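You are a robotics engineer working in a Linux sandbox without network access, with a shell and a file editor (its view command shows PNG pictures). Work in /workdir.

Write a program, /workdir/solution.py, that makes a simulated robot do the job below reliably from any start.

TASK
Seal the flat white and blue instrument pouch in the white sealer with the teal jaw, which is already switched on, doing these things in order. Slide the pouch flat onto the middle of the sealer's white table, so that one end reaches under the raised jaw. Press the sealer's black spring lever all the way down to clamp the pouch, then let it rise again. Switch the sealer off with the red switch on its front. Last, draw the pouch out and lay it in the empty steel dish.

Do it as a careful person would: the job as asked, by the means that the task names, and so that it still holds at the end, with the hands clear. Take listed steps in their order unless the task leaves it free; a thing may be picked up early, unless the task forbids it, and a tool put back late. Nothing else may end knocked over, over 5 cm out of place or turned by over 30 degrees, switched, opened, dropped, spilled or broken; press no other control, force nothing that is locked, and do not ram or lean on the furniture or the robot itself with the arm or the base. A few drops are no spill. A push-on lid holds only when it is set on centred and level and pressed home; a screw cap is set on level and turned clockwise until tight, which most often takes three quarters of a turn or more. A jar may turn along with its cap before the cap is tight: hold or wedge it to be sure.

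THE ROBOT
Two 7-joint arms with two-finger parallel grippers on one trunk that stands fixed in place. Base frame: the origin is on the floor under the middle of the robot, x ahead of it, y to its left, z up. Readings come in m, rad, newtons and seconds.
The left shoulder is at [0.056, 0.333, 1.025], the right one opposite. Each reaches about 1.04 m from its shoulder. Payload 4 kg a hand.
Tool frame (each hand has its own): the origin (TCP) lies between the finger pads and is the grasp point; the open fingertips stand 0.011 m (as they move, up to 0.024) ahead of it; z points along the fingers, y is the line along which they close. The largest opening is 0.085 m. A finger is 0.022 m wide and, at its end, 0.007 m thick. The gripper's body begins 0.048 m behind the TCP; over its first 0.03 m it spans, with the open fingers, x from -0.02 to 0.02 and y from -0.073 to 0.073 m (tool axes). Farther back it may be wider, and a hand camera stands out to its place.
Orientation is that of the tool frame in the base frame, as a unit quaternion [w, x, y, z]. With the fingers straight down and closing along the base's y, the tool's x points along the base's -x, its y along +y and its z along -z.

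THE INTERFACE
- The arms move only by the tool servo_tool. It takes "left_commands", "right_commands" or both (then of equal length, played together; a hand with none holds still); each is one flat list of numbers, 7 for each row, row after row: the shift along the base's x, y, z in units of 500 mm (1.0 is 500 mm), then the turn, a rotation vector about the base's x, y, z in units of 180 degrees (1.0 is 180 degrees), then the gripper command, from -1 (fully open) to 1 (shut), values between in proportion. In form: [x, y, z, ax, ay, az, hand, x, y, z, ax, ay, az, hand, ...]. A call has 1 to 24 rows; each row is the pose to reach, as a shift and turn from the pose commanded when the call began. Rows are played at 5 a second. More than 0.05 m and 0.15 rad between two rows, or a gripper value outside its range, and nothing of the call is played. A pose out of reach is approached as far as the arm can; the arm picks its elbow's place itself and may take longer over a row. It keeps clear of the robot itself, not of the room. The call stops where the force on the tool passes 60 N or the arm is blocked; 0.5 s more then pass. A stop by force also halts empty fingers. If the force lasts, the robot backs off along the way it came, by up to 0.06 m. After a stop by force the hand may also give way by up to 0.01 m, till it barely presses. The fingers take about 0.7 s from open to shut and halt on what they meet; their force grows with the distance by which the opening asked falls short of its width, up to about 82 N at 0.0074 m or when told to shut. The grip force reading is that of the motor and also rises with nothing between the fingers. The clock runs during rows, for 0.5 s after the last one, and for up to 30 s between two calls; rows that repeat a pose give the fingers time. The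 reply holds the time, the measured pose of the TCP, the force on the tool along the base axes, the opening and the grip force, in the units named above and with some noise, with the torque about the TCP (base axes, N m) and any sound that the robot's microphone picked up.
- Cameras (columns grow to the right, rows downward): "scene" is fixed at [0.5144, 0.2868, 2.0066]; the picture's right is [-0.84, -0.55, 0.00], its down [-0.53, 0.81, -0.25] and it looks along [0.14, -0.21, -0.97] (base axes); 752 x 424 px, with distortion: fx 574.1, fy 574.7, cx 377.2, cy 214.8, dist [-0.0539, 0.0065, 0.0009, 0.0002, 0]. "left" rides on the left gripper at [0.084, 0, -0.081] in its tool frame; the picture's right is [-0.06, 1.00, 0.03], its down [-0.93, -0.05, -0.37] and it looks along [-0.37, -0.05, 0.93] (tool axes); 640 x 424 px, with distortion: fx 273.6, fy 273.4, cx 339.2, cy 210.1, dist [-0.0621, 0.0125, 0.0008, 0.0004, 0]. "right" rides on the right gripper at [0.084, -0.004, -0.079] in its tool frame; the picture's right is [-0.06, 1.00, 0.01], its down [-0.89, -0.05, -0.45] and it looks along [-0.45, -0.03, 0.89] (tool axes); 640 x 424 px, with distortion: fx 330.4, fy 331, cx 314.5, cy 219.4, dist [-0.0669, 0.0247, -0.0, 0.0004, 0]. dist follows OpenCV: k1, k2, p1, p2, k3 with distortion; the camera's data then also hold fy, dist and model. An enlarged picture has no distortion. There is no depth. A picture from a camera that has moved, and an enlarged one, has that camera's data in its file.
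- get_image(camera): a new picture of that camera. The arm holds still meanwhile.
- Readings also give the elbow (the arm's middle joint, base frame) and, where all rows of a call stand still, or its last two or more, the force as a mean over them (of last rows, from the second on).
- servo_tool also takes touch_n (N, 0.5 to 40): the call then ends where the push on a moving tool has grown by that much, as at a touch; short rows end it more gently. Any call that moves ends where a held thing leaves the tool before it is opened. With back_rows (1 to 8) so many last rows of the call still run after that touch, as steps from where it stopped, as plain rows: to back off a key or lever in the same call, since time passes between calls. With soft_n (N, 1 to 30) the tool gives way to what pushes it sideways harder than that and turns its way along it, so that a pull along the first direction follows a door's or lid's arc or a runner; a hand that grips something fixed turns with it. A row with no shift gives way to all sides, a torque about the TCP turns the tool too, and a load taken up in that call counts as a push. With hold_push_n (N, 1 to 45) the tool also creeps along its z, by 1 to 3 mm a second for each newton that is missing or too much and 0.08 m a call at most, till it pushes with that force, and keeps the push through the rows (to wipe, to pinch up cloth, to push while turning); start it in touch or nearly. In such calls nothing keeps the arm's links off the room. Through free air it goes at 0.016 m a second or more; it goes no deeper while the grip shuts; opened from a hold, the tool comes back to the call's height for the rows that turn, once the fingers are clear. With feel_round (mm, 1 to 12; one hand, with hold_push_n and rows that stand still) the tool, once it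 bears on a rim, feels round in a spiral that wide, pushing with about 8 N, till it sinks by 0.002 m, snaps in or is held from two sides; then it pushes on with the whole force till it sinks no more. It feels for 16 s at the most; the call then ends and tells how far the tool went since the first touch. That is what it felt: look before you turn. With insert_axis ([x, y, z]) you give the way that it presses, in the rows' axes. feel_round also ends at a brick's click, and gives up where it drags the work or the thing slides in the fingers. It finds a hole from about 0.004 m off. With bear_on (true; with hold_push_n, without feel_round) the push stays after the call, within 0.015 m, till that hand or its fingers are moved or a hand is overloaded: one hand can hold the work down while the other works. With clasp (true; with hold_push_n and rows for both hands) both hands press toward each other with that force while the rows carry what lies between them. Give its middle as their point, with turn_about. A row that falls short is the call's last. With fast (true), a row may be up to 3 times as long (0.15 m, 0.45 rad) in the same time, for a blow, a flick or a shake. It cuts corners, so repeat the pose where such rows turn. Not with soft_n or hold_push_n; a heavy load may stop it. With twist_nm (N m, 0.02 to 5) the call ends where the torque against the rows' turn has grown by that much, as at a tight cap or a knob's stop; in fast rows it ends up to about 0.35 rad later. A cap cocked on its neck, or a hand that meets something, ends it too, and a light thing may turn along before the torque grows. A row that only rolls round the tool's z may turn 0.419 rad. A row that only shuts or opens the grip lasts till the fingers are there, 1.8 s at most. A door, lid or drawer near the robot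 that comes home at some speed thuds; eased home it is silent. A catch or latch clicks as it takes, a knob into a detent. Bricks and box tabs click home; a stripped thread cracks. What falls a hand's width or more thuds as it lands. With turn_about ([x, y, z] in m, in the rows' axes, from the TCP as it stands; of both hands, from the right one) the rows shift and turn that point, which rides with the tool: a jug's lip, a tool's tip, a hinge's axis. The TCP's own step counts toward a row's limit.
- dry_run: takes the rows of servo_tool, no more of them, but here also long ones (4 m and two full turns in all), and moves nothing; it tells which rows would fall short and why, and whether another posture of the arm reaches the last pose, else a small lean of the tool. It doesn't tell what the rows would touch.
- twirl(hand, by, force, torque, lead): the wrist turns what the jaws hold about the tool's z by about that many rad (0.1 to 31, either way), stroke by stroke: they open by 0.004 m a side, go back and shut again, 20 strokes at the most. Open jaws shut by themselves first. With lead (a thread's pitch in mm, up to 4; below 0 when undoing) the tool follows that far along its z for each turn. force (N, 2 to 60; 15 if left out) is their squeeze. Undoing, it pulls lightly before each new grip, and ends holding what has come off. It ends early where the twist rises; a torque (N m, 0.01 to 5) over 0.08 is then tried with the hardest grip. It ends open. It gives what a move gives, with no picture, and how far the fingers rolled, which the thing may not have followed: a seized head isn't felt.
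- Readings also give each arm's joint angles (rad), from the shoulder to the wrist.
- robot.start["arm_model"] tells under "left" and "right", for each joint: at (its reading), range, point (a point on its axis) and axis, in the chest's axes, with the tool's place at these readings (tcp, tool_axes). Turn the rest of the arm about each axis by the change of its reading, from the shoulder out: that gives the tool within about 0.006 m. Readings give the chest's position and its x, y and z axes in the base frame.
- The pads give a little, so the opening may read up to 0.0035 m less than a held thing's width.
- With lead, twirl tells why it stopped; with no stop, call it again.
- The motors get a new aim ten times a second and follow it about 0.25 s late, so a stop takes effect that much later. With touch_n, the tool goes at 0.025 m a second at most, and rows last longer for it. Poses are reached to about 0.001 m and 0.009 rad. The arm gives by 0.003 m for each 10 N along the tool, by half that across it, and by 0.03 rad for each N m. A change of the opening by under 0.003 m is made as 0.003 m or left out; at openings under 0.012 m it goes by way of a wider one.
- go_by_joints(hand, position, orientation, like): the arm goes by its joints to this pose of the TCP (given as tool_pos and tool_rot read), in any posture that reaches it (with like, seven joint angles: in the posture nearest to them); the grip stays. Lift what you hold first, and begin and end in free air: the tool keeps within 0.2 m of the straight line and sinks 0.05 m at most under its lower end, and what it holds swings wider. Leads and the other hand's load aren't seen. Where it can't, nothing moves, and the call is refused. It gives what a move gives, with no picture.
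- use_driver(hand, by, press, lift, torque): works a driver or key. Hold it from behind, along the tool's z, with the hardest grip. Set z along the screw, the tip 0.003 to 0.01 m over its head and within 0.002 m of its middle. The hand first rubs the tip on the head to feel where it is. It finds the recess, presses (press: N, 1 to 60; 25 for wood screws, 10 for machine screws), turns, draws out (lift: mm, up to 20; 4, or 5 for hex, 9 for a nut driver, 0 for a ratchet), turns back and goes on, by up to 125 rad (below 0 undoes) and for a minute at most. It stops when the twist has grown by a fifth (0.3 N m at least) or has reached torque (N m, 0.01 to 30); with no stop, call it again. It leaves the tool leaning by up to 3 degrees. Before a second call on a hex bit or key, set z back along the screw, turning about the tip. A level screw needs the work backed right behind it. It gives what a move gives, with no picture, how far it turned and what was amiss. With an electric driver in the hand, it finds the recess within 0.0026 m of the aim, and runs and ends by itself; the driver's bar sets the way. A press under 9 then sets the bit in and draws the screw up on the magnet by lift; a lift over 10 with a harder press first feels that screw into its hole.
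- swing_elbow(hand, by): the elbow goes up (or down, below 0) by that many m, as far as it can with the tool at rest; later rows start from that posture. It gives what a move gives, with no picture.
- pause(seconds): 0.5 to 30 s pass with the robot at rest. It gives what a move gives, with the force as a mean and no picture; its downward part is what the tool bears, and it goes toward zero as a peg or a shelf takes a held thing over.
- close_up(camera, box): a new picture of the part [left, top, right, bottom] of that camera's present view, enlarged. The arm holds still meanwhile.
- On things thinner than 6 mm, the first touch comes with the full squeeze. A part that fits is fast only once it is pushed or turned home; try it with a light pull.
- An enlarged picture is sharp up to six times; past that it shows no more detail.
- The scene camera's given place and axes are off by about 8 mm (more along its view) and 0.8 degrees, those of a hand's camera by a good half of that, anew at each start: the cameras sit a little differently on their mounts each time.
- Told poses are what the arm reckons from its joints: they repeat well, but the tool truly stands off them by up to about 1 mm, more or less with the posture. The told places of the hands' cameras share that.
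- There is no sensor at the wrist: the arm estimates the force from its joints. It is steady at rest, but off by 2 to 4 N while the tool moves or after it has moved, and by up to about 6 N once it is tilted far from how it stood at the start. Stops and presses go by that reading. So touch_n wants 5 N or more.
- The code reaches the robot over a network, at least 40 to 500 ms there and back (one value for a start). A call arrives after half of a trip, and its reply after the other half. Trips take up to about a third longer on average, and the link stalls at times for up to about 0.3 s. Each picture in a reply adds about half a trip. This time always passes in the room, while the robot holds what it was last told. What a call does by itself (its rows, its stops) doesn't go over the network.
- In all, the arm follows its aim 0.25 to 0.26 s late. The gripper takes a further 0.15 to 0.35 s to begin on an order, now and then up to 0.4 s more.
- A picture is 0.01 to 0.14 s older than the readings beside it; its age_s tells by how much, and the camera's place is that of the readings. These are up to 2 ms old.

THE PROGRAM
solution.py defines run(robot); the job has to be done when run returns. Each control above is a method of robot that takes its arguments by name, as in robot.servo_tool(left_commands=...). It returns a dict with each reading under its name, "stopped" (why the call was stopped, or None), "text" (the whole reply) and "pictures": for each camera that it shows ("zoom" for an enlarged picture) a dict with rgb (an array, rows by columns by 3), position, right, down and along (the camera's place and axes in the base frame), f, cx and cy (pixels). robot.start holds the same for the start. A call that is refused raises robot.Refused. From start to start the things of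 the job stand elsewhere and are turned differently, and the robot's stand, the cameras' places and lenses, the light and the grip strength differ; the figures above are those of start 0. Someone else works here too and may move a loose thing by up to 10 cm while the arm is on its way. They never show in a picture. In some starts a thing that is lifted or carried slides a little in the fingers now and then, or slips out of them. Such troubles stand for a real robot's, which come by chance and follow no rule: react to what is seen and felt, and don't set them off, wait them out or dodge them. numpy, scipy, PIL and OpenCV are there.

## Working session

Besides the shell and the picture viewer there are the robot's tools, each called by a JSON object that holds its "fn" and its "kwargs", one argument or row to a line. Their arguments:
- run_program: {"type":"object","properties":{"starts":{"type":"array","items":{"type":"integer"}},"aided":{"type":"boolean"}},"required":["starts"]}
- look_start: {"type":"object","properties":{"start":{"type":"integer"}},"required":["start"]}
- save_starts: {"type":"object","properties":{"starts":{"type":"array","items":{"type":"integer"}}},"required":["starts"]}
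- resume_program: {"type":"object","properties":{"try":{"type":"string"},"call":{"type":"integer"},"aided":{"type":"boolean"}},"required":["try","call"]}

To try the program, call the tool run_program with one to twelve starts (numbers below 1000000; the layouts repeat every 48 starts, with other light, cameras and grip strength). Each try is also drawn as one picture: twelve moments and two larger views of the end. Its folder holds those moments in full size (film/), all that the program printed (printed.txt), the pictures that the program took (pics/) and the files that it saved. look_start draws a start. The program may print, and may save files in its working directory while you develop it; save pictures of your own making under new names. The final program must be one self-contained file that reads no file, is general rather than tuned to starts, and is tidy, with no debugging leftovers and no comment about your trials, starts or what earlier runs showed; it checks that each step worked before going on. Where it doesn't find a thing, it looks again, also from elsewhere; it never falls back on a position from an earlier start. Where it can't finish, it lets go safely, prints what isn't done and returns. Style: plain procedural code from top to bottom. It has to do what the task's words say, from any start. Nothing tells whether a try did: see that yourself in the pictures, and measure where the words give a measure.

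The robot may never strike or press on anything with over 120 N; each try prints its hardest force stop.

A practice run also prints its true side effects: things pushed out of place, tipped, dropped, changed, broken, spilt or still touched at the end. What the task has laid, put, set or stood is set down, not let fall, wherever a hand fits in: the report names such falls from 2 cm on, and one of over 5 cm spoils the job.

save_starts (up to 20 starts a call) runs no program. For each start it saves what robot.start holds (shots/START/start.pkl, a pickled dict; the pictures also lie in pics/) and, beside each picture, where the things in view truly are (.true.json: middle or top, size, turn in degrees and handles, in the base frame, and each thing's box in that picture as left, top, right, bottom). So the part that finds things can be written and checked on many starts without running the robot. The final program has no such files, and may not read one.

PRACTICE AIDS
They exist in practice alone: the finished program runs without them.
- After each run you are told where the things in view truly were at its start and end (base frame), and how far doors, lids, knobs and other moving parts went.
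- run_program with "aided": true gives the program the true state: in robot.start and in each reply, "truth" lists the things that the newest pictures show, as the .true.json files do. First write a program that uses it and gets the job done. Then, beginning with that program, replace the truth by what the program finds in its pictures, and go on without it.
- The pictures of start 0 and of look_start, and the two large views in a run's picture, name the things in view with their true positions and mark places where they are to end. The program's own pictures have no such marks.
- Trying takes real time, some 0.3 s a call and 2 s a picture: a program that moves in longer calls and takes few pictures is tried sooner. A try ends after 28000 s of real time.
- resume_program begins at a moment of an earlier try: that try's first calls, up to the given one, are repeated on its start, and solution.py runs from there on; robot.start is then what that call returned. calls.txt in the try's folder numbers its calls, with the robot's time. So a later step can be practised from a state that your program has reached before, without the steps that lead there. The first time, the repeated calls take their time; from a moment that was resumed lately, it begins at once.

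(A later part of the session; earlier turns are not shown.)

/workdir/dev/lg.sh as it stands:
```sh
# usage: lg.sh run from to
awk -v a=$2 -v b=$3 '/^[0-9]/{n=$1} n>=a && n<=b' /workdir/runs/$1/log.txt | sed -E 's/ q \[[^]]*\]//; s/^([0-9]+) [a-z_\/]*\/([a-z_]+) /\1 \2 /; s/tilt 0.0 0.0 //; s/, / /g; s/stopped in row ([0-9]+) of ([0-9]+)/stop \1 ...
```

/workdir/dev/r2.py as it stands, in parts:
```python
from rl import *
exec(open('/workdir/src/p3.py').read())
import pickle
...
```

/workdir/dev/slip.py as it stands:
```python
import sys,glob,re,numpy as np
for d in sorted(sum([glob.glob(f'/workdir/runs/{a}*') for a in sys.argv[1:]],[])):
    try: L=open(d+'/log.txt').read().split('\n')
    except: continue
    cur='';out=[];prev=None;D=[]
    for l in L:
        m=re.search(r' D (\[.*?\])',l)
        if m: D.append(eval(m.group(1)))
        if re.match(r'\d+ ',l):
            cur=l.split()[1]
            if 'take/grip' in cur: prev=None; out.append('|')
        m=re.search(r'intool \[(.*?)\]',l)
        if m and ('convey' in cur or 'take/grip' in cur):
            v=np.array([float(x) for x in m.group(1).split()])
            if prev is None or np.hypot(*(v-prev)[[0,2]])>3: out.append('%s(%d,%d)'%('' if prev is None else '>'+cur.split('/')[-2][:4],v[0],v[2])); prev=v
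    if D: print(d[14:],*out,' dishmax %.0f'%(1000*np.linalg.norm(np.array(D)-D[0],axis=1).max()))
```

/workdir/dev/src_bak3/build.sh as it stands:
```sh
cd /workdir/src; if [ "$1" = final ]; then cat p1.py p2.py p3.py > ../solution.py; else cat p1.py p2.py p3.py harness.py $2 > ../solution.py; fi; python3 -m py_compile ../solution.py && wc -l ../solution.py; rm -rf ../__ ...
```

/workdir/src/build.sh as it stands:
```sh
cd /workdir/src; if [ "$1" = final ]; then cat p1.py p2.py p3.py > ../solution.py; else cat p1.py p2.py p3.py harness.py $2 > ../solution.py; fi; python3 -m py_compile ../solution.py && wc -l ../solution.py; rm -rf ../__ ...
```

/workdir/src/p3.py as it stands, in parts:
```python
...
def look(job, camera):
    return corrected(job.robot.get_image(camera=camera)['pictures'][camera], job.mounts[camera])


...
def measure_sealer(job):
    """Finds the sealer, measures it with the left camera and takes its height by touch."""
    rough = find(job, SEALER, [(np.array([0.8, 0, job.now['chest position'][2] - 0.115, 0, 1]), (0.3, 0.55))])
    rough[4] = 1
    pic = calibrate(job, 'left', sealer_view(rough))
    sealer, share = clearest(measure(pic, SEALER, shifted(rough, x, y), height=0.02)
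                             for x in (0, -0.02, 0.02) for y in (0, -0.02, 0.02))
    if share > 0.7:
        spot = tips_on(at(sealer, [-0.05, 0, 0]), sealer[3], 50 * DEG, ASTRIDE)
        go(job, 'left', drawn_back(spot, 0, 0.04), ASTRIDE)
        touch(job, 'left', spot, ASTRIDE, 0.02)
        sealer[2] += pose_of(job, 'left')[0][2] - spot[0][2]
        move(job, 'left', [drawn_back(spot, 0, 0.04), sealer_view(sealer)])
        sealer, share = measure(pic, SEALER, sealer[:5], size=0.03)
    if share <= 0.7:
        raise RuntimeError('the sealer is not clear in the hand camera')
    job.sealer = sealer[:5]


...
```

View /workdir/view/a.png

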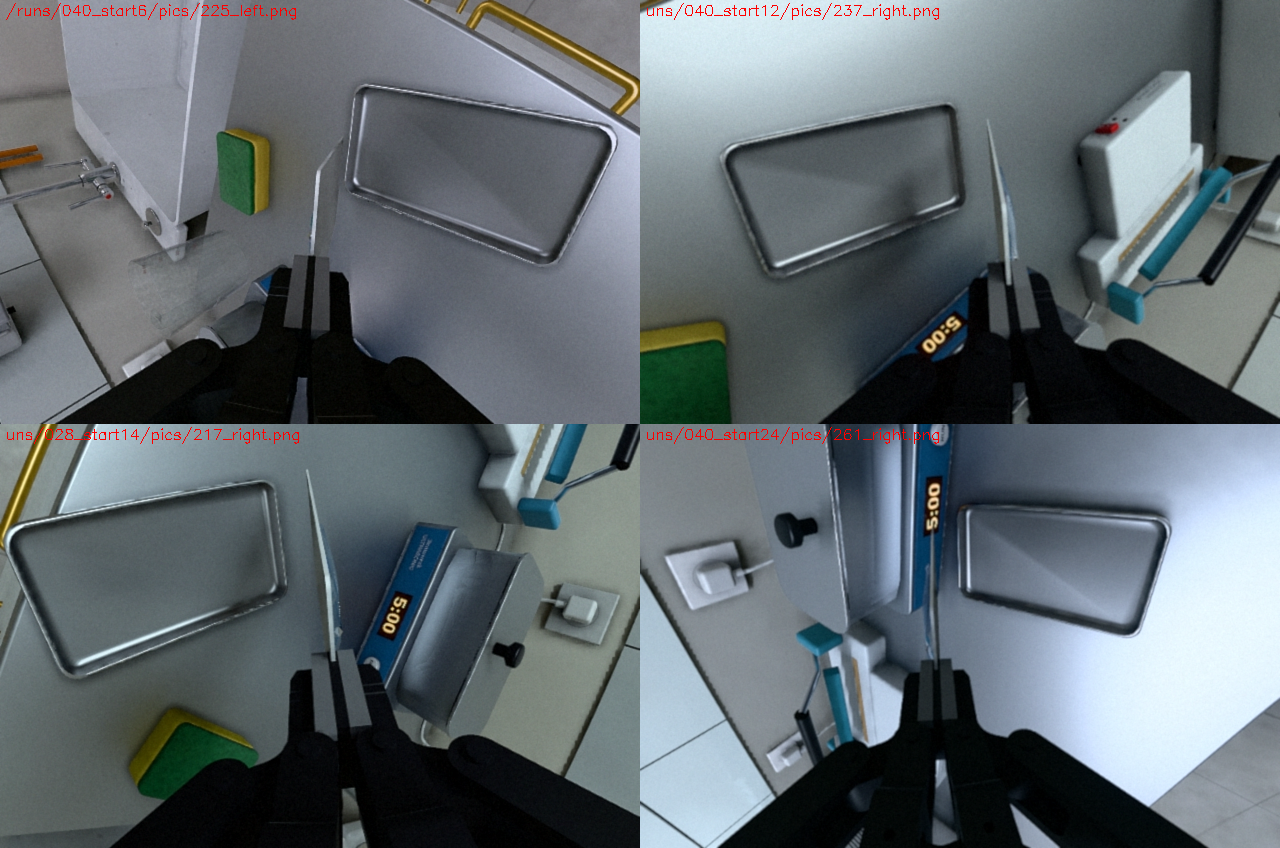

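```bash
cd /workdir; sed -i 's/^    if share > 0.7:\n        job.dish/XX/' src/p3.py; python3 - <<'E'
p='/workdir/src/p3.py'; s=open(p).read()
s=s.replace("""    if share > 0.7:
        job.dish = dish[:5]""","""    if share > 0.6:
        job.dish = dish[:5]""")
open(p,'w').write(s)
E
for s in 21 12; do echo == $s; grep -A1 "slide.*look" runs/040_start$s/log.txt | grep -v "^--" | sed -E 's/seal_pouch\/insert_pouch\///; s/ D \[.*//; s/get_image//; s/ +MEASURE pouch//; s/tilt 0.0 0.0//; s/bring_to_edge\///' | paste - - | cut -c1-190 | head -12; done; grep DRY runs/040_start3/log.txt | cut -c1-260
```

```text
== 21
51 slide/look  left P [0.741, 0.285, 0.857] 263.0 0 [0.853, 0.862]	 [0.7414 0.2843 0.8528] hd -96.9 sc 1.000  share 1.00 err [ 0.4 -0.7 -0.2] 0.1
54 slide/drag/look  left P [0.665, 0.276, 0.857] 260.0 0 [0.853, 0.862]	 [0.7385 0.285  0.8528] hd -93.9 sc 1.000  share 0.12 err [73.5  9.  -0.2] 6.1
58 slide/look  left P [0.665, 0.276, 0.857] 260.0 0 [0.853, 0.862]	 [0.6651 0.2757 0.8528] hd -99.6 sc 1.001  share 0.71 err [ 0.1 -0.3 -0.2] 0.4
63 slide/look  right P [0.665, 0.276, 0.857] 260.0 0 [0.853, 0.862]	 [0.6643 0.2742 0.8528] hd -99.6 sc 0.995  share 1.00 err [-0.7 -1.8 -0.2] 0.4
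72 slide/look  left P [0.649, 0.161, 0.857] 262.0 0 [0.853, 0.862]	 [0.6487 0.1606 0.8528] hd -98.0 sc 0.997  share 1.00 err [-0.3 -0.4 -0.2] -0.0
75 slide/drag/look  left P [0.649, 0.161, 0.857] 262.0 0 [0.853, 0.862]	 [0.6488 0.1606 0.8528] hd -97.7 sc 0.997  share 0.91 err [-0.2 -0.4 -0.2] 0.3
81 slide/look  left P [0.637, 0.104, 0.857] 218.0 0 [0.853, 0.862]	 [0.637  0.1043 0.8528] hd -141.4 sc 1.000  share 1.00 err [-0.   0.3 -0.2] 0.6
84 slide/drag/look  left P [0.637, 0.104, 0.857] 219.0 0 [0.852, 0.862]	 [0.6372 0.1039 0.8528] hd -141.2 sc 1.000  share 0.93 err [ 0.2 -0.1  0.8] -0.2
90 slide/look  left P [0.628, 0.047, 0.857] 176.0 0 [0.853, 0.862]	 [0.629  0.0468 0.8528] hd -184.0 sc 1.002  share 1.00 err [ 1.  -0.2 -0.2] -0.0
93 slide/look  left P [0.628, 0.047, 0.857] 176.0 0 [0.853, 0.862]	 [0.629  0.047  0.8528] hd -184.0 sc 1.002  share 1.00 err [ 1.   0.  -0.2] 0.0
96 slide/drag/look  left P [0.628, 0.046, 0.857] 176.0 0 [0.853, 0.862]	 [0.6289 0.0463 0.8528] hd -184.0 sc 1.002  share 0.92 err [ 0.9  0.3 -0.2] -0.0
101 slide/look  left P [0.562, 0.058, 0.857] 176.0 0 [0.853, 0.862]	 [0.563  0.0576 0.8528] hd -184.0 sc 1.003  share 1.00 err [ 1.  -0.4 -0.2] 0.0
== 12
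51 slide/look  left P [0.672, 0.288, 0.873] -64.0 0 [0.868, 0.877]	 [0.6723 0.2879 0.868 ] hd -63.9 sc 1.002  share 1.00 err [ 0.3 -0.1  0. ] 0.1
54 slide/drag/look  left P [0.672, 0.288, 0.873] -64.0 0 [0.868, 0.877]	 [0.6721 0.2877 0.868 ] hd -63.9 sc 1.002  share 0.45 err [ 0.1 -0.3  0. ] 0.1
60 slide/look  left P [0.644, 0.159, 0.873] -65.0 0 [0.868, 0.877]	 [0.6449 0.1594 0.868 ] hd -65.0 sc 1.001  share 1.00 err [0.9 0.4 0. ] 0.0
63 slide/drag/look  left P [0.645, 0.16, 0.873] -65.0 0 [0.868, 0.877]	 [0.645  0.1593 0.868 ] hd -65.1 sc 1.001  share 0.89 err [-0.  -0.7  0. ] -0.1
68 slide/look  left P [0.626, 0.108, 0.873] -40.0 0 [0.868, 0.877]	 [0.6265 0.1077 0.868 ] hd 319.5 sc 1.000  share 1.00 err [ 0.5 -0.3  0. ] -0.5
71 slide/drag/look  left P [0.626, 0.108, 0.873] -41.0 0 [0.868, 0.877]	 [0.6261 0.1072 0.868 ] hd 319.5 sc 1.000  share 0.91 err [ 0.1 -0.8  0. ] 0.5
76 slide/look  left P [0.606, 0.047, 0.873] -11.0 0 [0.868, 0.877]	 [0.6063 0.0474 0.868 ] hd 349.0 sc 1.001  share 1.00 err [0.3 0.4 0. ] -0.0
79 slide/look  left P [0.606, 0.047, 0.873] -11.0 0 [0.868, 0.877]	 [0.6066 0.0473 0.868 ] hd -11.0 sc 1.000  share 1.00 err [0.6 0.3 0. ] -0.0
82 slide/drag/look  left P [0.606, 0.047, 0.873] -11.0 0 [0.868, 0.877]	 [0.6064 0.0466 0.868 ] hd -11.1 sc 1.000  share 0.89 err [ 0.4 -0.4  0. ] -0.1
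87 slide/look  left P [0.545, 0.059, 0.873] -7.0 0 [0.868, 0.877]	 [0.5452 0.0589 0.868 ] hd -6.9 sc 1.000  share 1.00 err [ 0.2 -0.1  0. ] 0.1
104 slide/look  left P [0.827, 0.056, 0.923] -7.0 0 [0.918, 0.927]	 [0.8279 0.0557 0.918 ] hd -6.8 sc 1.001  share 0.98 err [ 0.9 -0.3 -0. ] 0.2
107 slide/drag/look  left P [0.827, 0.056, 0.923] -7.0 1 [0.917, 0.928]	 [0.8276 0.0561 0.918 ] hd -6.5 sc 1.001  share 0.76 err [0.6 0.1 1. ] 0.5
170 lay_in_dish/engage/in_reach DRY left hand would fall short: row 13, 14, 15, 16, 17 (row 13: the arm would meet the other arm; short by 0.012 m and 0.0 rad; another posture of the arm reaches the last pose)
172 lay_in_dish/engage/in_reach DRY left hand would fall short: row 10, 13, 14, 15, 16, 17 (row 10: the arm would meet the other arm; short by 0.032 m and 0.0 rad; another posture of the arm reaches the last pose)
```

```bash
cd /workdir; sh src/build.sh; awk 'length>120{print FILENAME": "FNR": "length}' src/p1.py src/p2.py src/p3.py
```

```text
1107 ../solution.py
src/p3.py: 98: 121
src/p3.py: 181: 121
src/p3.py: 361: 124
src/p3.py: 452: 121
src/p3.py: 577: 121
```

{"fn": "run_program", "kwargs": {
  "starts": [48,49,56,58,62,79,80],
  "aided": true
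}}

```text
start 48: the program ran to its end; ended at 674 s after 348 calls; force stops 1, the hardest at 60 N; side effects: none; picture: runs/041_start48/film.png
truly, at the start (base frame, m): instrument pouch middle [0.515, 0.252, 0.864], turned -170.0 degrees; sealer table top [0.842, 0.283, 0.909], turned -88.0 degrees; sealer lever middle [0.903, 0.285, 0.985], turned to -0.0 degrees (shut 0.0, open 28.0); pouch sealer power switch middle [0.736, 0.205, 0.888], turned to 12.0 degrees (shut -12.0, open 12.0); instrument dish middle [0.586, -0.22, 0.867], turned 100.0 degrees; autoclave start button middle [0.57, 0.562, 1.029], slid to -0.0 (shut 0.0, open 0.003); autoclave power switch middle [0.565, 0.612, 1.029], turned to -12.0 degrees (shut -12.0, open 12.0); autoclave vent valve middle [0.561, 0.586, 0.944], turned to 0.0 degrees (shut 0.0, open 90.0)
truly, at the end (base frame, m): instrument pouch middle [0.583, -0.223, 0.868], turned -170.0 degrees; sealer table top [0.843, 0.283, 0.909], turned -88.0 degrees; sealer lever middle [0.904, 0.285, 0.985], turned to -0.0 degrees (shut 0.0, open 28.0); pouch sealer power switch middle [0.736, 0.205, 0.887], turned to -12.0 degrees (shut -12.0, open 12.0); instrument dish middle [0.586, -0.22, 0.867], turned 100.0 degrees; autoclave vent valve middle [0.561, 0.586, 0.944], turned to 0.0 degrees (shut 0.0, open 90.0); sponge middle [0.687, -0.355, 0.876]
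truly, parts that move: sealer lever turns from 0 (shut) to 28 (open) degrees: -0 at the start, -0 to 27.4 on the way, -0 at the end; pouch sealer power switch turns from -12 (shut) to 12 (open) degrees: 12 at the start, -12 to 12 on the way, -12 at the end; autoclave start button slides from 0 (shut) to 3 (open) mm: -0 at the start, -0 to -0 on the way, -0 at the end; autoclave power switch turns from -12 (shut) to 12 (open) degrees: -12 at the start, -12 to -12 on the way, -12 at the end; autoclave vent valve turns from 0 (shut) to 90 (open) degrees: 0 at the start, 0 to 0 on the way, 0 at the end; cleaning drawer slides from 0 (shut) to 450 (open) mm: 0 at the start, 0 to 0 on the way, 0 at the end; ultrasonic bath lid turns from 0 (shut) to 100 (open) degrees: -0 at the start, -0 to -0 on the way, -0 at the end; glove drawer slides from 0 (shut) to 450 (open) mm: 0 at the start, 0 to 0 on the way, 0 at the end
lay_in_dish: the left hand was stopped (stopped in row 8 (left hand): the held thing left the tool; the commanded pose is now the measured one)
lay_in_dish: the pouch is not where it was

start 49: the program ran to its end; ended at 458 s after 197 calls; force stops 0; side effects: none; picture: runs/041_start49/film.png
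truly, at the start (base frame, m): instrument pouch middle [0.619, 0.289, 0.866], turned 104.0 degrees; sealer table top [0.84, 0.122, 0.911], turned -92.0 degrees; sealer lever middle [0.901, 0.12, 0.987], turned to -0.0 degrees (shut 0.0, open 28.0); pouch sealer power switch middle [0.728, 0.051, 0.89], turned to 12.0 degrees (shut -12.0, open 12.0); instrument dish middle [0.534, -0.153, 0.869], turned -72.0 degrees; autoclave power switch middle [0.637, 0.531, 1.031], turned to -12.0 degrees (shut -12.0, open 12.0); autoclave vent valve middle [0.63, 0.506, 0.946], turned to 0.0 degrees (shut 0.0, open 90.0)
truly, at the end (base frame, m): instrument pouch middle [0.537, -0.155, 0.87], turned 18.0 degrees; sealer table top [0.84, 0.122, 0.911], turned -92.0 degrees; sealer lever middle [0.901, 0.12, 0.987], turned to -0.0 degrees (shut 0.0, open 28.0); pouch sealer power switch middle [0.729, 0.051, 0.889], turned to -12.0 degrees (shut -12.0, open 12.0); instrument dish middle [0.534, -0.154, 0.869], turned -72.0 degrees; sponge middle [0.64, -0.426, 0.878]; autoclave vent valve middle [0.63, 0.506, 0.946], turned to 0.0 degrees (shut 0.0, open 90.0)
truly, parts that move: sealer lever turns from 0 (shut) to 28 (open) degrees: -0 at the start, -0 to 27.4 on the way, -0 at the end; pouch sealer power switch turns from -12 (shut) to 12 (open) degrees: 12 at the start, -12 to 12 on the way, -12 at the end; autoclave power switch turns from -12 (shut) to 12 (open) degrees: -12 at the start, -12 to -12 on the way, -12 at the end; autoclave vent valve turns from 0 (shut) to 90 (open) degrees: 0 at the start, 0 to 0 on the way, 0 at the end; cleaning drawer slides from 0 (shut) to 450 (open) mm: 0 at the start, 0 to 0 on the way, 0 at the end; ultrasonic bath lid turns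 from 0 (shut) to 100 (open) degrees: -0 at the start, -0 to -0 on the way, -0 at the end; ultrasonic bath start button slides from 0 (shut) to 3 (open) mm: -0 at the start, -0 to -0 on the way, -0 at the end; glove drawer slides from 0 (shut) to 450 (open) mm: 0 at the start, 0 to 0 on the way, 0 at the end

start 56: the program ran to its end; ended at 431 s after 210 calls; force stops 0; side effects: none; picture: runs/041_start56/film.png
truly, at the start (base frame, m): instrument pouch middle [0.682, 0.311, 0.862], turned 23.0 degrees; sealer table top [0.886, 0.089, 0.907], turned -97.0 degrees; sealer lever middle [0.947, 0.081, 0.982], turned to -0.0 degrees (shut 0.0, open 28.0); pouch sealer power switch middle [0.77, 0.027, 0.886], turned to 12.0 degrees (shut -12.0, open 12.0); instrument dish middle [0.654, -0.303, 0.865], turned 148.0 degrees
truly, at the end (base frame, m): instrument pouch middle [0.658, -0.302, 0.866], turned 58.0 degrees; sealer table top [0.886, 0.089, 0.907], turned -97.0 degrees; sealer lever middle [0.947, 0.081, 0.982], turned to -0.0 degrees (shut 0.0, open 28.0); pouch sealer power switch middle [0.77, 0.027, 0.885], turned to -12.0 degrees (shut -12.0, open 12.0); instrument dish middle [0.655, -0.303, 0.865], turned 148.0 degrees; sponge middle [0.635, -0.431, 0.874]
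truly, parts that move: sealer lever turns from 0 (shut) to 28 (open) degrees: -0 at the start, -0 to 27.4 on the way, -0 at the end; pouch sealer power switch turns from -12 (shut) to 12 (open) degrees: 12 at the start, -12 to 12 on the way, -12 at the end; cleaning drawer slides from 0 (shut) to 450 (open) mm: 0 at the start, 0 to 0 on the way, 0 at the end; autoclave vent valve turns from 0 (shut) to 90 (open) degrees: 0 at the start, 0 to 0 on the way, 0 at the end; ultrasonic bath lid turns from 0 (shut) to 100 (open) degrees: -0 at the start, -0 to -0 on the way, -0 at the end; ultrasonic bath start button slides from 0 (shut) to 3 (open) mm: -0 at the start, -0 to -0 on the way, -0 at the end; autoclave start button slides from 0 (shut) to 3 (open) mm: -0 at the start, -0 to -0 on the way, -0 at the end; autoclave power switch turns from -12 (shut) to 12 (open) degrees: -12 at the start, -12 to -12 on the way, -12 at the end

start 58: the program ran to its end; ended at 458 s after 217 calls; force stops 0; side effects: none; picture: runs/041_start58/film.png
truly, at the start (base frame, m): instrument pouch middle [0.648, 0.361, 0.868], turned 107.0 degrees; sealer table top [0.872, 0.193, 0.913], turned -87.0 degrees; sealer lever middle [0.933, 0.196, 0.988], turned to -0.0 degrees (shut 0.0, open 28.0); pouch sealer power switch middle [0.767, 0.114, 0.891], turned to 12.0 degrees (shut -12.0, open 12.0); instrument dish middle [0.623, -0.161, 0.871], turned -141.0 degrees; autoclave vent valve middle [0.61, 0.552, 0.948], turned to 0.0 degrees (shut 0.0, open 90.0)
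truly, at the end (base frame, m): instrument pouch middle [0.63, -0.156, 0.872], turned 129.0 degrees; sealer table top [0.872, 0.193, 0.913], turned -87.0 degrees; sealer lever middle [0.933, 0.196, 0.988], turned to -0.0 degrees (shut 0.0, open 28.0); pouch sealer power switch middle [0.767, 0.114, 0.891], turned to -12.0 degrees (shut -12.0, open 12.0); instrument dish middle [0.628, -0.157, 0.871], turned -141.0 degrees; sponge middle [0.734, -0.349, 0.879]
truly, parts that move: sealer lever turns from 0 (shut) to 28 (open) degrees: -0 at the start, -0 to 27.4 on the way, -0 at the end; pouch sealer power switch turns from -12 (shut) to 12 (open) degrees: 12 at the start, -12 to 12 on the way, -12 at the end; autoclave vent valve turns from 0 (shut) to 90 (open) degrees: 0 at the start, 0 to 0 on the way, 0 at the end; cleaning drawer slides from 0 (shut) to 450 (open) mm: 0 at the start, 0 to 0 on the way, 0 at the end; ultrasonic bath lid turns from 0 (shut) to 100 (open) degrees: -0 at the start, -0 to -0 on the way, -0 at the end; ultrasonic bath start button slides from 0 (shut) to 3 (open) mm: -0 at the start, -0 to -0 on the way, -0 at the end; glove drawer slides from 0 (shut) to 450 (open) mm: 0 at the start, 0 to 0 on the way, 0 at the end; autoclave door turns from 0 (shut) to 105 (open) degrees: 0 at the start, 0 to 0 on the way, 0 at the end

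start 62: the program ran to its end; ended at 490 s after 221 calls; force stops 0; side effects: none; picture: runs/041_start62/film.png
truly, at the start (base frame, m): instrument pouch middle [0.504, 0.298, 0.871], turned 29.0 degrees; sealer table top [0.812, 0.254, 0.916], turned -84.0 degrees; sealer lever middle [0.872, 0.261, 0.992], turned to -0.0 degrees (shut 0.0, open 28.0); pouch sealer power switch middle [0.712, 0.168, 0.895], turned to 12.0 degrees (shut -12.0, open 12.0); instrument dish middle [0.568, -0.198, 0.874], turned -136.0 degrees; autoclave start button middle [0.536, 0.571, 1.036], slid to -0.0 (shut 0.0, open 0.003); autoclave power switch middle [0.53, 0.62, 1.036], turned to -12.0 degrees (shut -12.0, open 12.0); autoclave vent valve middle [0.527, 0.595, 0.951], turned to 0.0 degrees (shut 0.0, open 90.0)
truly, at the end (base frame, m): instrument pouch middle [0.57, -0.191, 0.875], turned 134.0 degrees; sealer table top [0.812, 0.254, 0.916], turned -84.0 degrees; sealer lever middle [0.872, 0.261, 0.992], turned to -0.0 degrees (shut 0.0, open 28.0); pouch sealer power switch middle [0.712, 0.168, 0.894], turned to -12.0 degrees (shut -12.0, open 12.0); instrument dish middle [0.571, -0.195, 0.874], turned -136.0 degrees; autoclave vent valve middle [0.527, 0.595, 0.951], turned to 0.0 degrees (shut 0.0, open 90.0); sponge middle [0.663, -0.337, 0.883]
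truly, parts that move: sealer lever turns from 0 (shut) to 28 (open) degrees: -0 at the start, -0 to 27.4 on the way, -0 at the end; pouch sealer power switch turns from -12 (shut) to 12 (open) degrees: 12 at the start, -12 to 12 on the way, -12 at the end; autoclave start button slides from 0 (shut) to 3 (open) mm: -0 at the start, -0 to -0 on the way, -0 at the end; autoclave power switch turns from -12 (shut) to 12 (open) degrees: -12 at the start, -12 to -12 on the way, -12 at the end; autoclave vent valve turns from 0 (shut) to 90 (open) degrees: 0 at the start, 0 to 0 on the way, 0 at the end; cleaning drawer slides from 0 (shut) to 450 (open) mm: 0 at the start, 0 to 0 on the way, 0 at the end; ultrasonic bath lid turns from 0 (shut) to 100 (open) degrees: -0 at the start, -0 to -0 on the way, -0 at the end; ultrasonic bath start button slides from 0 (shut) to 3 (open) mm: -0 at the start, -0 to -0 on the way, -0 at the end

start 79: the program ran to its end; ended at 407 s after 186 calls; force stops 0; side effects: none; picture: runs/041_start79/film.png
truly, at the start (base frame, m): instrument pouch middle [0.577, -0.056, 0.859], turned -38.0 degrees; sealer table top [0.815, 0.227, 0.904], turned -101.0 degrees; sealer lever middle [0.875, 0.215, 0.979], turned to -0.0 degrees (shut 0.0, open 28.0); pouch sealer power switch middle [0.694, 0.173, 0.882], turned to 12.0 degrees (shut -12.0, open 12.0); instrument dish middle [0.538, -0.378, 0.862], turned 87.0 degrees
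truly, at the end (base frame, m): instrument pouch middle [0.532, -0.38, 0.863], turned 177.0 degrees; sealer table top [0.815, 0.227, 0.904], turned -101.0 degrees; sealer lever middle [0.875, 0.215, 0.979], turned to -0.0 degrees (shut 0.0, open 28.0); pouch sealer power switch middle [0.694, 0.173, 0.882], turned to -12.0 degrees (shut -12.0, open 12.0); instrument dish middle [0.538, -0.379, 0.862], turned 87.0 degrees; autoclave vent valve middle [0.591, 0.493, 0.939], turned to 0.0 degrees (shut 0.0, open 90.0); sponge middle [0.663, -0.434, 0.87]
truly, parts that move: sealer lever turns from 0 (shut) to 28 (open) degrees: -0 at the start, -0 to 27.4 on the way, -0 at the end; pouch sealer power switch turns from -12 (shut) to 12 (open) degrees: 12 at the start, -12 to 12 on the way, -12 at the end; autoclave power switch turns from -12 (shut) to 12 (open) degrees: -12 at the start, -12 to -12 on the way, -12 at the end; autoclave vent valve turns from 0 (shut) to 90 (open) degrees: 0 at the start, 0 to 0 on the way, 0 at the end; cleaning drawer slides from 0 (shut) to 450 (open) mm: 0 at the start, 0 to 0 on the way, 0 at the end; autoclave door turns from 0 (shut) to 105 (open) degrees: 0 at the start, 0 to 0 on the way, 0 at the end; ultrasonic bath lid turns from 0 (shut) to 100 (open) degrees: -0 at the start, -0 to -0 on the way, -0 at the end; ultrasonic bath start button slides from 0 (shut) to 3 (open) mm: -0 at the start, -0 to -0 on the way, -0 at the end

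start 80: the program ran to its end; ended at 397 s after 201 calls; force stops 0; side effects: none; picture: runs/041_start80/film.png
truly, at the start (base frame, m): instrument pouch middle [0.595, 0.423, 0.868], turned 133.0 degrees; sealer table top [0.852, 0.251, 0.914], turned -87.0 degrees; sealer lever middle [0.913, 0.254, 0.989], turned to -0.0 degrees (shut 0.0, open 28.0); pouch sealer power switch middle [0.748, 0.17, 0.892], turned to 12.0 degrees (shut -12.0, open 12.0); instrument dish middle [0.623, -0.161, 0.872], turned -60.0 degrees
truly, at the end (base frame, m): instrument pouch middle [0.624, -0.163, 0.872], turned 30.0 degrees; sealer table top [0.852, 0.251, 0.914], turned -87.0 degrees; sealer lever middle [0.913, 0.254, 0.989], turned to -0.0 degrees (shut 0.0, open 28.0); pouch sealer power switch middle [0.748, 0.17, 0.892], turned to -12.0 degrees (shut -12.0, open 12.0); instrument dish middle [0.624, -0.161, 0.872], turned -60.0 degrees; sponge middle [0.659, -0.333, 0.88]
truly, parts that move: sealer lever turns from 0 (shut) to 28 (open) degrees: -0 at the start, -0 to 27.4 on the way, -0 at the end; pouch sealer power switch turns from -12 (shut) to 12 (open) degrees: 12 at the start, -12 to 12 on the way, -12 at the end; autoclave start button slides from 0 (shut) to 3 (open) mm: -0 at the start, -0 to -0 on the way, -0 at the end; autoclave power switch turns from -12 (shut) to 12 (open) degrees: -12 at the start, -12 to -12 on the way, -12 at the end; autoclave vent valve turns from 0 (shut) to 90 (open) degrees: 0 at the start, 0 to 0 on the way, 0 at the end; cleaning drawer slides from 0 (shut) to 450 (open) mm: 0 at the start, 0 to 0 on the way, 0 at the end; ultrasonic bath lid turns from 0 (shut) to 100 (open) degrees: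 -0 at the start, -0 to -0 on the way, -0 at the end; ultrasonic bath start button slides from 0 (shut) to 3 (open) mm: -0 at the start, -0 to -0 on the way, -0 at the end
```

```bash
cd /workdir; python3 dev/slip.py 041; grep -n "passe\|60 N\|left the tool\|blocked" runs/041_start48/log.txt | sed -E 's/ q \[[^]]*\]//' | cut -c1-260; echo; sed -n '/lay_in_dish\/take\/grip/,$p' runs/041_start48/log.txt | grep -v "park ser" | sed -E 's/ q \[[^]]*\]//; s/lay_in_dish\///; s/get_image//; s/bring_to_edge\///; s/ D \[.*//; s/stopped in row [0-9]+ \([a-z]+ hand\): //; s/the force on the tool changed.*/TOUCH/' | cut -c1-150 | head -90
```

```text
041_start48 | (2,83) >tran(-1,88) | (1,93) >lay_(-70,123) | (1,84) >let_(0,87)  dishmax 0
041_start49 | (0,92) | (-2,91)  dishmax 1
041_start56 | (-1,96) | (-1,95)  dishmax 1
041_start58 | (2,91) | (-1,90) >lay_(-1,95)  dishmax 6
041_start62 | (0,91) | (1,92)  dishmax 4
041_start79 | (0,95) | (0,89)  dishmax 1
041_start80 | (0,95) | (0,94)  dishmax 1
71:55 seal_pouch/insert_pouch/bring_to_edge/slide/drag ser l 117.2 [0.574, 0.2133, 0.9033] F [4.2, 0.4, 0.0] o 0.0285 1.6  stopped in row 1 (left hand): the held thing left the tool; the commanded pose is now the measured one
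86:64 seal_pouch/insert_pouch/bring_to_edge/slide/drag ser l 132.1 [0.574, 0.1344, 0.9017] F [3.7, 0.0, -1.0] o 0.0327 0.1  stopped in row 1 (left hand): the held thing left the tool; the commanded pose is now the measured one
98:72 seal_pouch/insert_pouch/bring_to_edge/slide/drag ser l 146.8 [0.5792, 0.0658, 0.887] F [2.6, 0.7, 1.8] o 0.0331 1.7  stopped in row 5 (left hand): the held thing left the tool; the commanded pose is now the measured one
127:92 seal_pouch/insert_pouch/bring_to_edge/slide/drag ser l 172.9 [0.5132, 0.0625, 0.9026] F [2.0, -0.8, 0.1] o 0.0323 0.1  stopped in row 1 (left hand): the held thing left the tool; the commanded pose is now the measured one
288:216 lay_in_dish/convey ser l 441.1 [0.6168, 0.1384, 1.0091] F [2.7, -0.8, -2.0] o 0.0 21.3  stopped in row 8 (left hand): the held thing left the tool; the commanded pose is now the measured one
318:237 lay_in_dish/bring_to_edge/slide/drag ser l 486.4 [0.7056, 0.1257, 0.9171] F [0.5, -1.8, 2.0] o 0.0327 0.1  stopped in row 13 (left hand): the force on the tool passed its limit at 60 N (the readings are from after the
408:295 lay_in_dish/bring_to_edge/slide/drag ser l 581.4 [0.5126, 0.0627, 0.8992] F [0.3, -0.3, -1.2] o 0.0331 0.0  stopped in row 1 (left hand): the held thing left the tool; the commanded pose is now the measured one
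424:306 lay_in_dish/bring_to_edge/slide/drag ser l 594.7 [0.5131, 0.0625, 0.9019] F [1.1, 0.2, -0.1] o 0.0331 0.1  stopped in row 1 (left hand): the held thing left the tool; the commanded pose is now the measured one

214 take/grip ser l 438.3 [0.702, 0.2798, 0.9686] F [1.6, -1.0, -0.1] o 0.0011 18.7  
      TRUE [0.791, 0.285, 0.942] 4.0 19 [0.909, 0.974] intool [ 1. -5. 93.]
215 convey ser l 439.2 [0.7008, 0.2795, 0.9803] F [1.9, 0.6, -1.2] o 0.0011 18.4  
      TRUE [0.79, 0.285, 0.951] 4.0 20 [0.917, 0.986] intool [ 1. -3. 94.]
216 convey ser l 441.1 [0.6168, 0.1384, 1.0091] F [2.7, -0.8, -2.0] o 0.0 21.3  the held thing left the tool; the commanded pose is now the measured o
      TRUE [0.718, 0.175, 0.903] 2.0 28 [0.859, 0.947] intool [-70.  52. 123.]
217 stand_clear ser l 444.5 [0.7014, 0.279, 0.9693] F [2.0, -1.4, -2.2] o 0.0 21.4  
      TRUE [0.718, 0.175, 0.903] 2.0 28 [0.859, 0.946] intool [105.  59.  32.]
218 stand_clear ser l 445.4 [0.7025, 0.2795, 0.9685] F [2.2, -0.4, -3.0] o 0.0 21.5  
219 stand_clear/release/grip ser l 447.0 [0.7024, 0.2795, 0.9685] F [2.1, -0.3, -3.2] o 0.03 0.0  
220 stand_clear/release ser l 452.0 [0.6458, 0.276, 1.0241] F [-0.2, -2.4, -2.0] o 0.03 0.0  
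223 locate_pouch/find/look  scene P [0.718, 0.175, 0.903] 2.0 28 [0.859, 0.946]
224 locate_pouch/find/look_closely close_up scene P [0.718, 0.175, 0.903] 2.0 28 [0.859, 0.946]
   MEASURE pouch [0.6951 0.1831 0.8585] hd 14.2 sc 0.974 tilt 0.0 0.0 share 0.71 err [-22.9   8.1  -0.5] 12.2
   MEASURE pouch [0.6936 0.1703 0.8915] hd 2.3 sc 1.000 tilt -26.8 -0.7 share 1.00 err [-24.4  -4.7  32.5] 0.3
226 slide/ready_stroke ser l 465.7 [0.6939, 0.1721, 0.9555] F [3.1, -1.3, -0.3] o 0.0851 0.0  
227 slide/look  left P [0.718, 0.175, 0.903] 2.0 28 [0.859, 0.946]
   MEASURE pouch [0.6888 0.1716 0.8585] hd 4.9 sc 1.422 tilt 0.0 0.0 share 0.43 err [-29.2  -3.4  -0.5] 2.9
   MEASURE pouch [0.7199 0.1742 0.8986] hd 1.8 sc 1.000 tilt -28.1 0.2 share 1.00 err [ 1.9 -0.8 39.6] -0.2
228 slide/drag/touch ser l 469.2 [0.7194, 0.1727, 0.9387] F [1.7, -0.7, -2.4] o 0.0327 0.2  
229 slide/drag/touch ser l 471.1 [0.7192, 0.1729, 0.9311] F [-0.5, 1.6, -0.9] o 0.0331 0.4  TOUCH
      TRUE [0.717, 0.173, 0.902] 2.0 27 [0.859, 0.945] intool [-2. -0. 29.]
230 slide/drag/look  left P [0.717, 0.173, 0.902] 2.0 27 [0.859, 0.945]
   MEASURE pouch [0.7158 0.1706 0.8986] hd 4.5 sc 1.000 tilt 0.0 0.0 share 0.20 err [-1.2 -2.4 39.6] 2.5
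231 slide/drag ser l 472.4 [0.7195, 0.173, 0.9528] F [2.1, -0.6, 0.8] o 0.0327 0.1  
233 slide/ready_stroke ser l 474.9 [0.6519, 0.173, 1.0176] F [2.7, 0.3, -2.3] o 0.0851 0.0  
234 slide/look  left P [0.717, 0.173, 0.902] 2.0 27 [0.859, 0.945]
   MEASURE pouch [0.7353 0.1737 0.8585] hd 1.7 sc 1.177 tilt 0.0 0.0 share 0.81 err [18.3  0.7 -0.5] -0.3
   MEASURE pouch [0.7173 0.1734 0.8986] hd 1.7 sc 1.000 tilt -28.3 -0.1 share 1.00 err [ 0.3  0.4 39.6] -0.3
235 slide/drag/touch ser l 480.4 [0.7138, 0.1722, 0.9413] F [1.2, -1.0, 0.3] o 0.0327 0.0  
236 slide/drag/touch ser l 483.2 [0.7132, 0.1727, 0.9265] F [1.5, -0.8, -0.5] o 0.0331 0.7  TOUCH
      TRUE [0.717, 0.172, 0.902] 2.0 27 [0.859, 0.945] intool [-11.   1.  22.]
237 slide/drag ser l 486.4 [0.7056, 0.1257, 0.9171] F [0.5, -1.8, 2.0] o 0.0327 0.1  the force on the tool passed its limit at 60 N (the readings are 
      TRUE [0.727, 0.125, 0.9] 22.0 26 [0.859, 0.941] intool [ 8.  1. 26.]
238 slide/drag ser l 487.3 [0.706, 0.1278, 0.9366] F [2.1, -2.8, -1.5] o 0.0327 0.0  
      TRUE [0.731, 0.127, 0.894] 30.0 26 [0.859, 0.929] intool [-4.  2. 49.]
240 slide/ready_stroke ser l 489.7 [0.7071, 0.1089, 0.956] F [2.3, -0.7, -0.1] o 0.0851 0.1  
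241 slide/look  left P [0.731, 0.127, 0.894] 30.0 26 [0.859, 0.929]
   MEASURE pouch [0.717  0.1326 0.8585] hd 27.2 sc 1.249 tilt 0.0 0.0 share 0.73 err [-14.    5.6  -0.5] -2.8
   MEASURE pouch [0.7297 0.1282 0.8896] hd 25.2 sc 1.000 tilt -11.4 23.8 share 1.00 err [-1.3  1.2 30.6] -4.8
243 slide/ready_stroke ser l 493.0 [0.6689, 0.1007, 1.0091] F [2.9, -0.8, 0.1] o 0.0851 0.3  
244 slide/look  left P [0.731, 0.127, 0.894] 30.0 26 [0.859, 0.929]
   MEASURE pouch [0.7447 0.1372 0.8585] hd 25.4 sc 1.054 tilt 0.0 0.0 share 0.73 err [13.7 10.2 -0.5] -4.6
   MEASURE pouch [0.7291 0.1292 0.8892] hd 25.6 sc 1.000 tilt -10.7 24.1 share 1.00 err [-1.9  2.2 30.2] -4.4
245 slide/drag/touch ser l 498.5 [0.7248, 0.1262, 0.9304] F [0.8, 1.2, -2.5] o 0.0331 0.1  
246 slide/drag/touch ser l 500.6 [0.7249, 0.1259, 0.9226] F [0.8, 0.0, -0.4] o 0.0331 0.3  TOUCH
      TRUE [0.729, 0.125, 0.898] 25.0 22 [0.859, 0.937] intool [-11.   3.  22.]
247 slide/drag/look  left P [0.729, 0.125, 0.898] 25.0 22 [0.859, 0.937]
   MEASURE pouch [0.7358 0.1303 0.8892] hd 21.8 sc 1.000 tilt 0.0 0.0 share 0.53 err [ 6.8  5.3 30.2] -3.2
248 slide/drag ser l 503.9 [0.7079, 0.0817, 0.8899] F [3.5, 1.2, 14.2] o 0.0346 2.1  
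      TRUE [0.737, 0.107, 0.863] 12.0 1 [0.857, 0.869] intool [ 13. -16.  43.]
249 slide/drag ser l 505.0 [0.7047, 0.0801, 0.8988] F [1.3, 0.3, -1.4] o 0.0334 0.1  
      TRUE [0.737, 0.107, 0.864] 12.0 0 [0.859, 0.869] intool [ 12. -16.  51.]
251 slide/ready_stroke ser l 507.2 [0.6459, 0.0654, 0.9774] F [3.2, 0.1, 0.3] o 0.0851 0.0  
      TRUE [0.737, 0.107, 0.864] 12.0 0 [0.859, 0.868] intool [ 16. -12. 150.]
252 slide/look  left P [0.737, 0.107, 0.864] 12.0 0 [0.859, 0.868]
   MEASURE pouch [0.7353 0.1073 0.8585] hd 372.2 sc 0.998 tilt 0.0 0.0 share 1.00 err [-1.7  0.3 -0.5] 0.2
253 slide/drag/touch ser l 513.4 [0.7316, 0.107, 0.9002] F [1.1, 1.1, -0.6] o 0.0331 0.1  
254 slide/drag/touch ser l 516.0 [0.7315, 0.1059, 0.8871] F [1.0, 0.6, 0.6] o 0.0334 1.2  TOUCH
      TRUE [0.737, 0.107, 0.864] 12.0 0 [0.859, 0.869] intool [-9. -0. 22.]
255 slide/drag/look  left P [0.737, 0.107, 0.864] 12.0 0 [0.859, 0.869]
   MEASURE pouch [0.7363 0.1072 0.8585] hd 372.3 sc 0.998 tilt 0.0 0.0 share 0.87 err [-0.7  0.2 -0.5] 0.3
256 slide/drag ser l 521.4 [0.6182, 0.0778, 0.8851] F [3.8, 1.3, 7.1] o 0.0331 0.5  
      TRUE [0.673, 0.089, 0.864] 11.0 0 [0.859, 0.868] intool [33. -4. 49.]
257 slide/drag ser l 523.5 [0.5729, 0.067, 0.8844] F [5.3, 0.7, 5.6] o 0.0331 0.4  
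      TRUE [0.672, 0.088, 0.864] 11.0 0 [0.859, 0.868] intool [ 71. -13.  74.]
258 slide/drag ser l 524.3 [0.5698, 0.0674, 0.9024] F [-0.8, 0.0, -1.2] o 0.0331 0.0  
260 slide/ready_stroke ser l 526.2 [0.5821, 0.0682, 0.9549] F [1.5, 0.9, -0.3] o 0.0851 0.0  
261 slide/look  left P [0.672, 0.088, 0.864] 11.0 0 [0.859, 0.868]
   MEASURE pouch [0.6708 0.0887 0.8585] hd 11.1 sc 1.007 tilt 0.0 0.0 share 0.48 err [-1.2  0.7 -0.5] 0.1
   MEASURE pouch [0.6709 0.0886 0.8597] hd 11.1 sc 1.000 tilt 0.3 -0.4 share 0.48 err [-1.1  0.6  0.7] 0.1
   MEASURE pouch [0.651  0.1744 0.8585] hd 281.2 sc 1.000 tilt 0.0 0.0 share 0.14 err [-21.   86.4  -0.5] -89.8
   MEASURE pouch [0.6591 0.1665 0.9002] hd 282.0 sc 1.000 tilt -5.0 -4.1 share 0.12 err [-12.9  78.5  41.2] -89.0
   MEASURE pouch [0.5001 0.0841 0.8585] hd 270.9 sc 1.030 tilt 0.0 0.0 share 0.26 err [-171.9   -3.9   -0.5] 79.9
   MEASURE pouch [0.5003 0.1    0.8824] hd 293.3 sc 1.000 tilt -18.7 51.2 share 0.44 err [-171.7   12.    23.4] -77.7
264 locate_pouch/find/look  scene P [0.672, 0.088, 0.864] 11.0 0 [0.859, 0.868]
265 locate_pouch/find/look_closely close_up scene P [0.672, 0.088, 0.864] 11.0 0 [0.859, 0.868]
   MEASURE pouch [0.6452 0.0821 0.8585] hd 10.9 sc 0.996 tilt 0.0 0.0 share 1.00 err [-26.8  -5.9  -0.5] -0.1
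267 slide/ready_stroke ser l 540.9 [0.6454, 0.0821, 0.9542] F [2.4, 1.3, -1.9] o 0.0851 0.2  
268 slide/look  left P [0.672, 0.088, 0.864] 11.0 0 [0.859, 0.868]
   MEASURE pouch [0.6705 0.0883 0.8585] hd 11.1 sc 1.003 tilt 0.0 0.0 share 1.00 err [-1.5  0.3 -0.5] 0.1
269 slide/drag/touch ser l 544.8 [0.6702, 0.0892, 0.8987] F [1.4, 0.6, 0.1] o 0.0327 0.0  
270 slide/drag/touch ser l 547.4 [0.671, 0.0882, 0.8854] F [0.5, -0.2, 1.1] o 0.0331 0.3  TOUCH
      TRUE [0.672, 0.088, 0.864] 11.0 0 [0.859, 0.869] intool [ 1.  0. 21.]
271 slide/drag/look  left P [0.672, 0.088, 0.864] 11.0 0 [0.859, 0.869]
   MEASURE pouch [0.671  0.088  0.8585] hd 11.1 sc 1.003 tilt 0.0 0.0 share 0.94 err [-1.  -0.  -0.5] 0.1
272 slide/drag ser l 551.9 [0.5794, 0.0685, 0.8834] F [5.5, 1.5, 3.3] o 0.0338 2.5  
      TRUE [0.622, 0.074, 0.864] 8.0 1 [0.859, 0.869] intool [43. -2. 20.]
273 slide/drag ser l 552.8 [0.577, 0.0679, 0.9024] F [0.6, 0.0, 0.2] o 0.0327 0.1  
      TRUE [0.621, 0.074, 0.864] 8.0 0 [0.859, 0.869] intool [44. -2. 38.]
```

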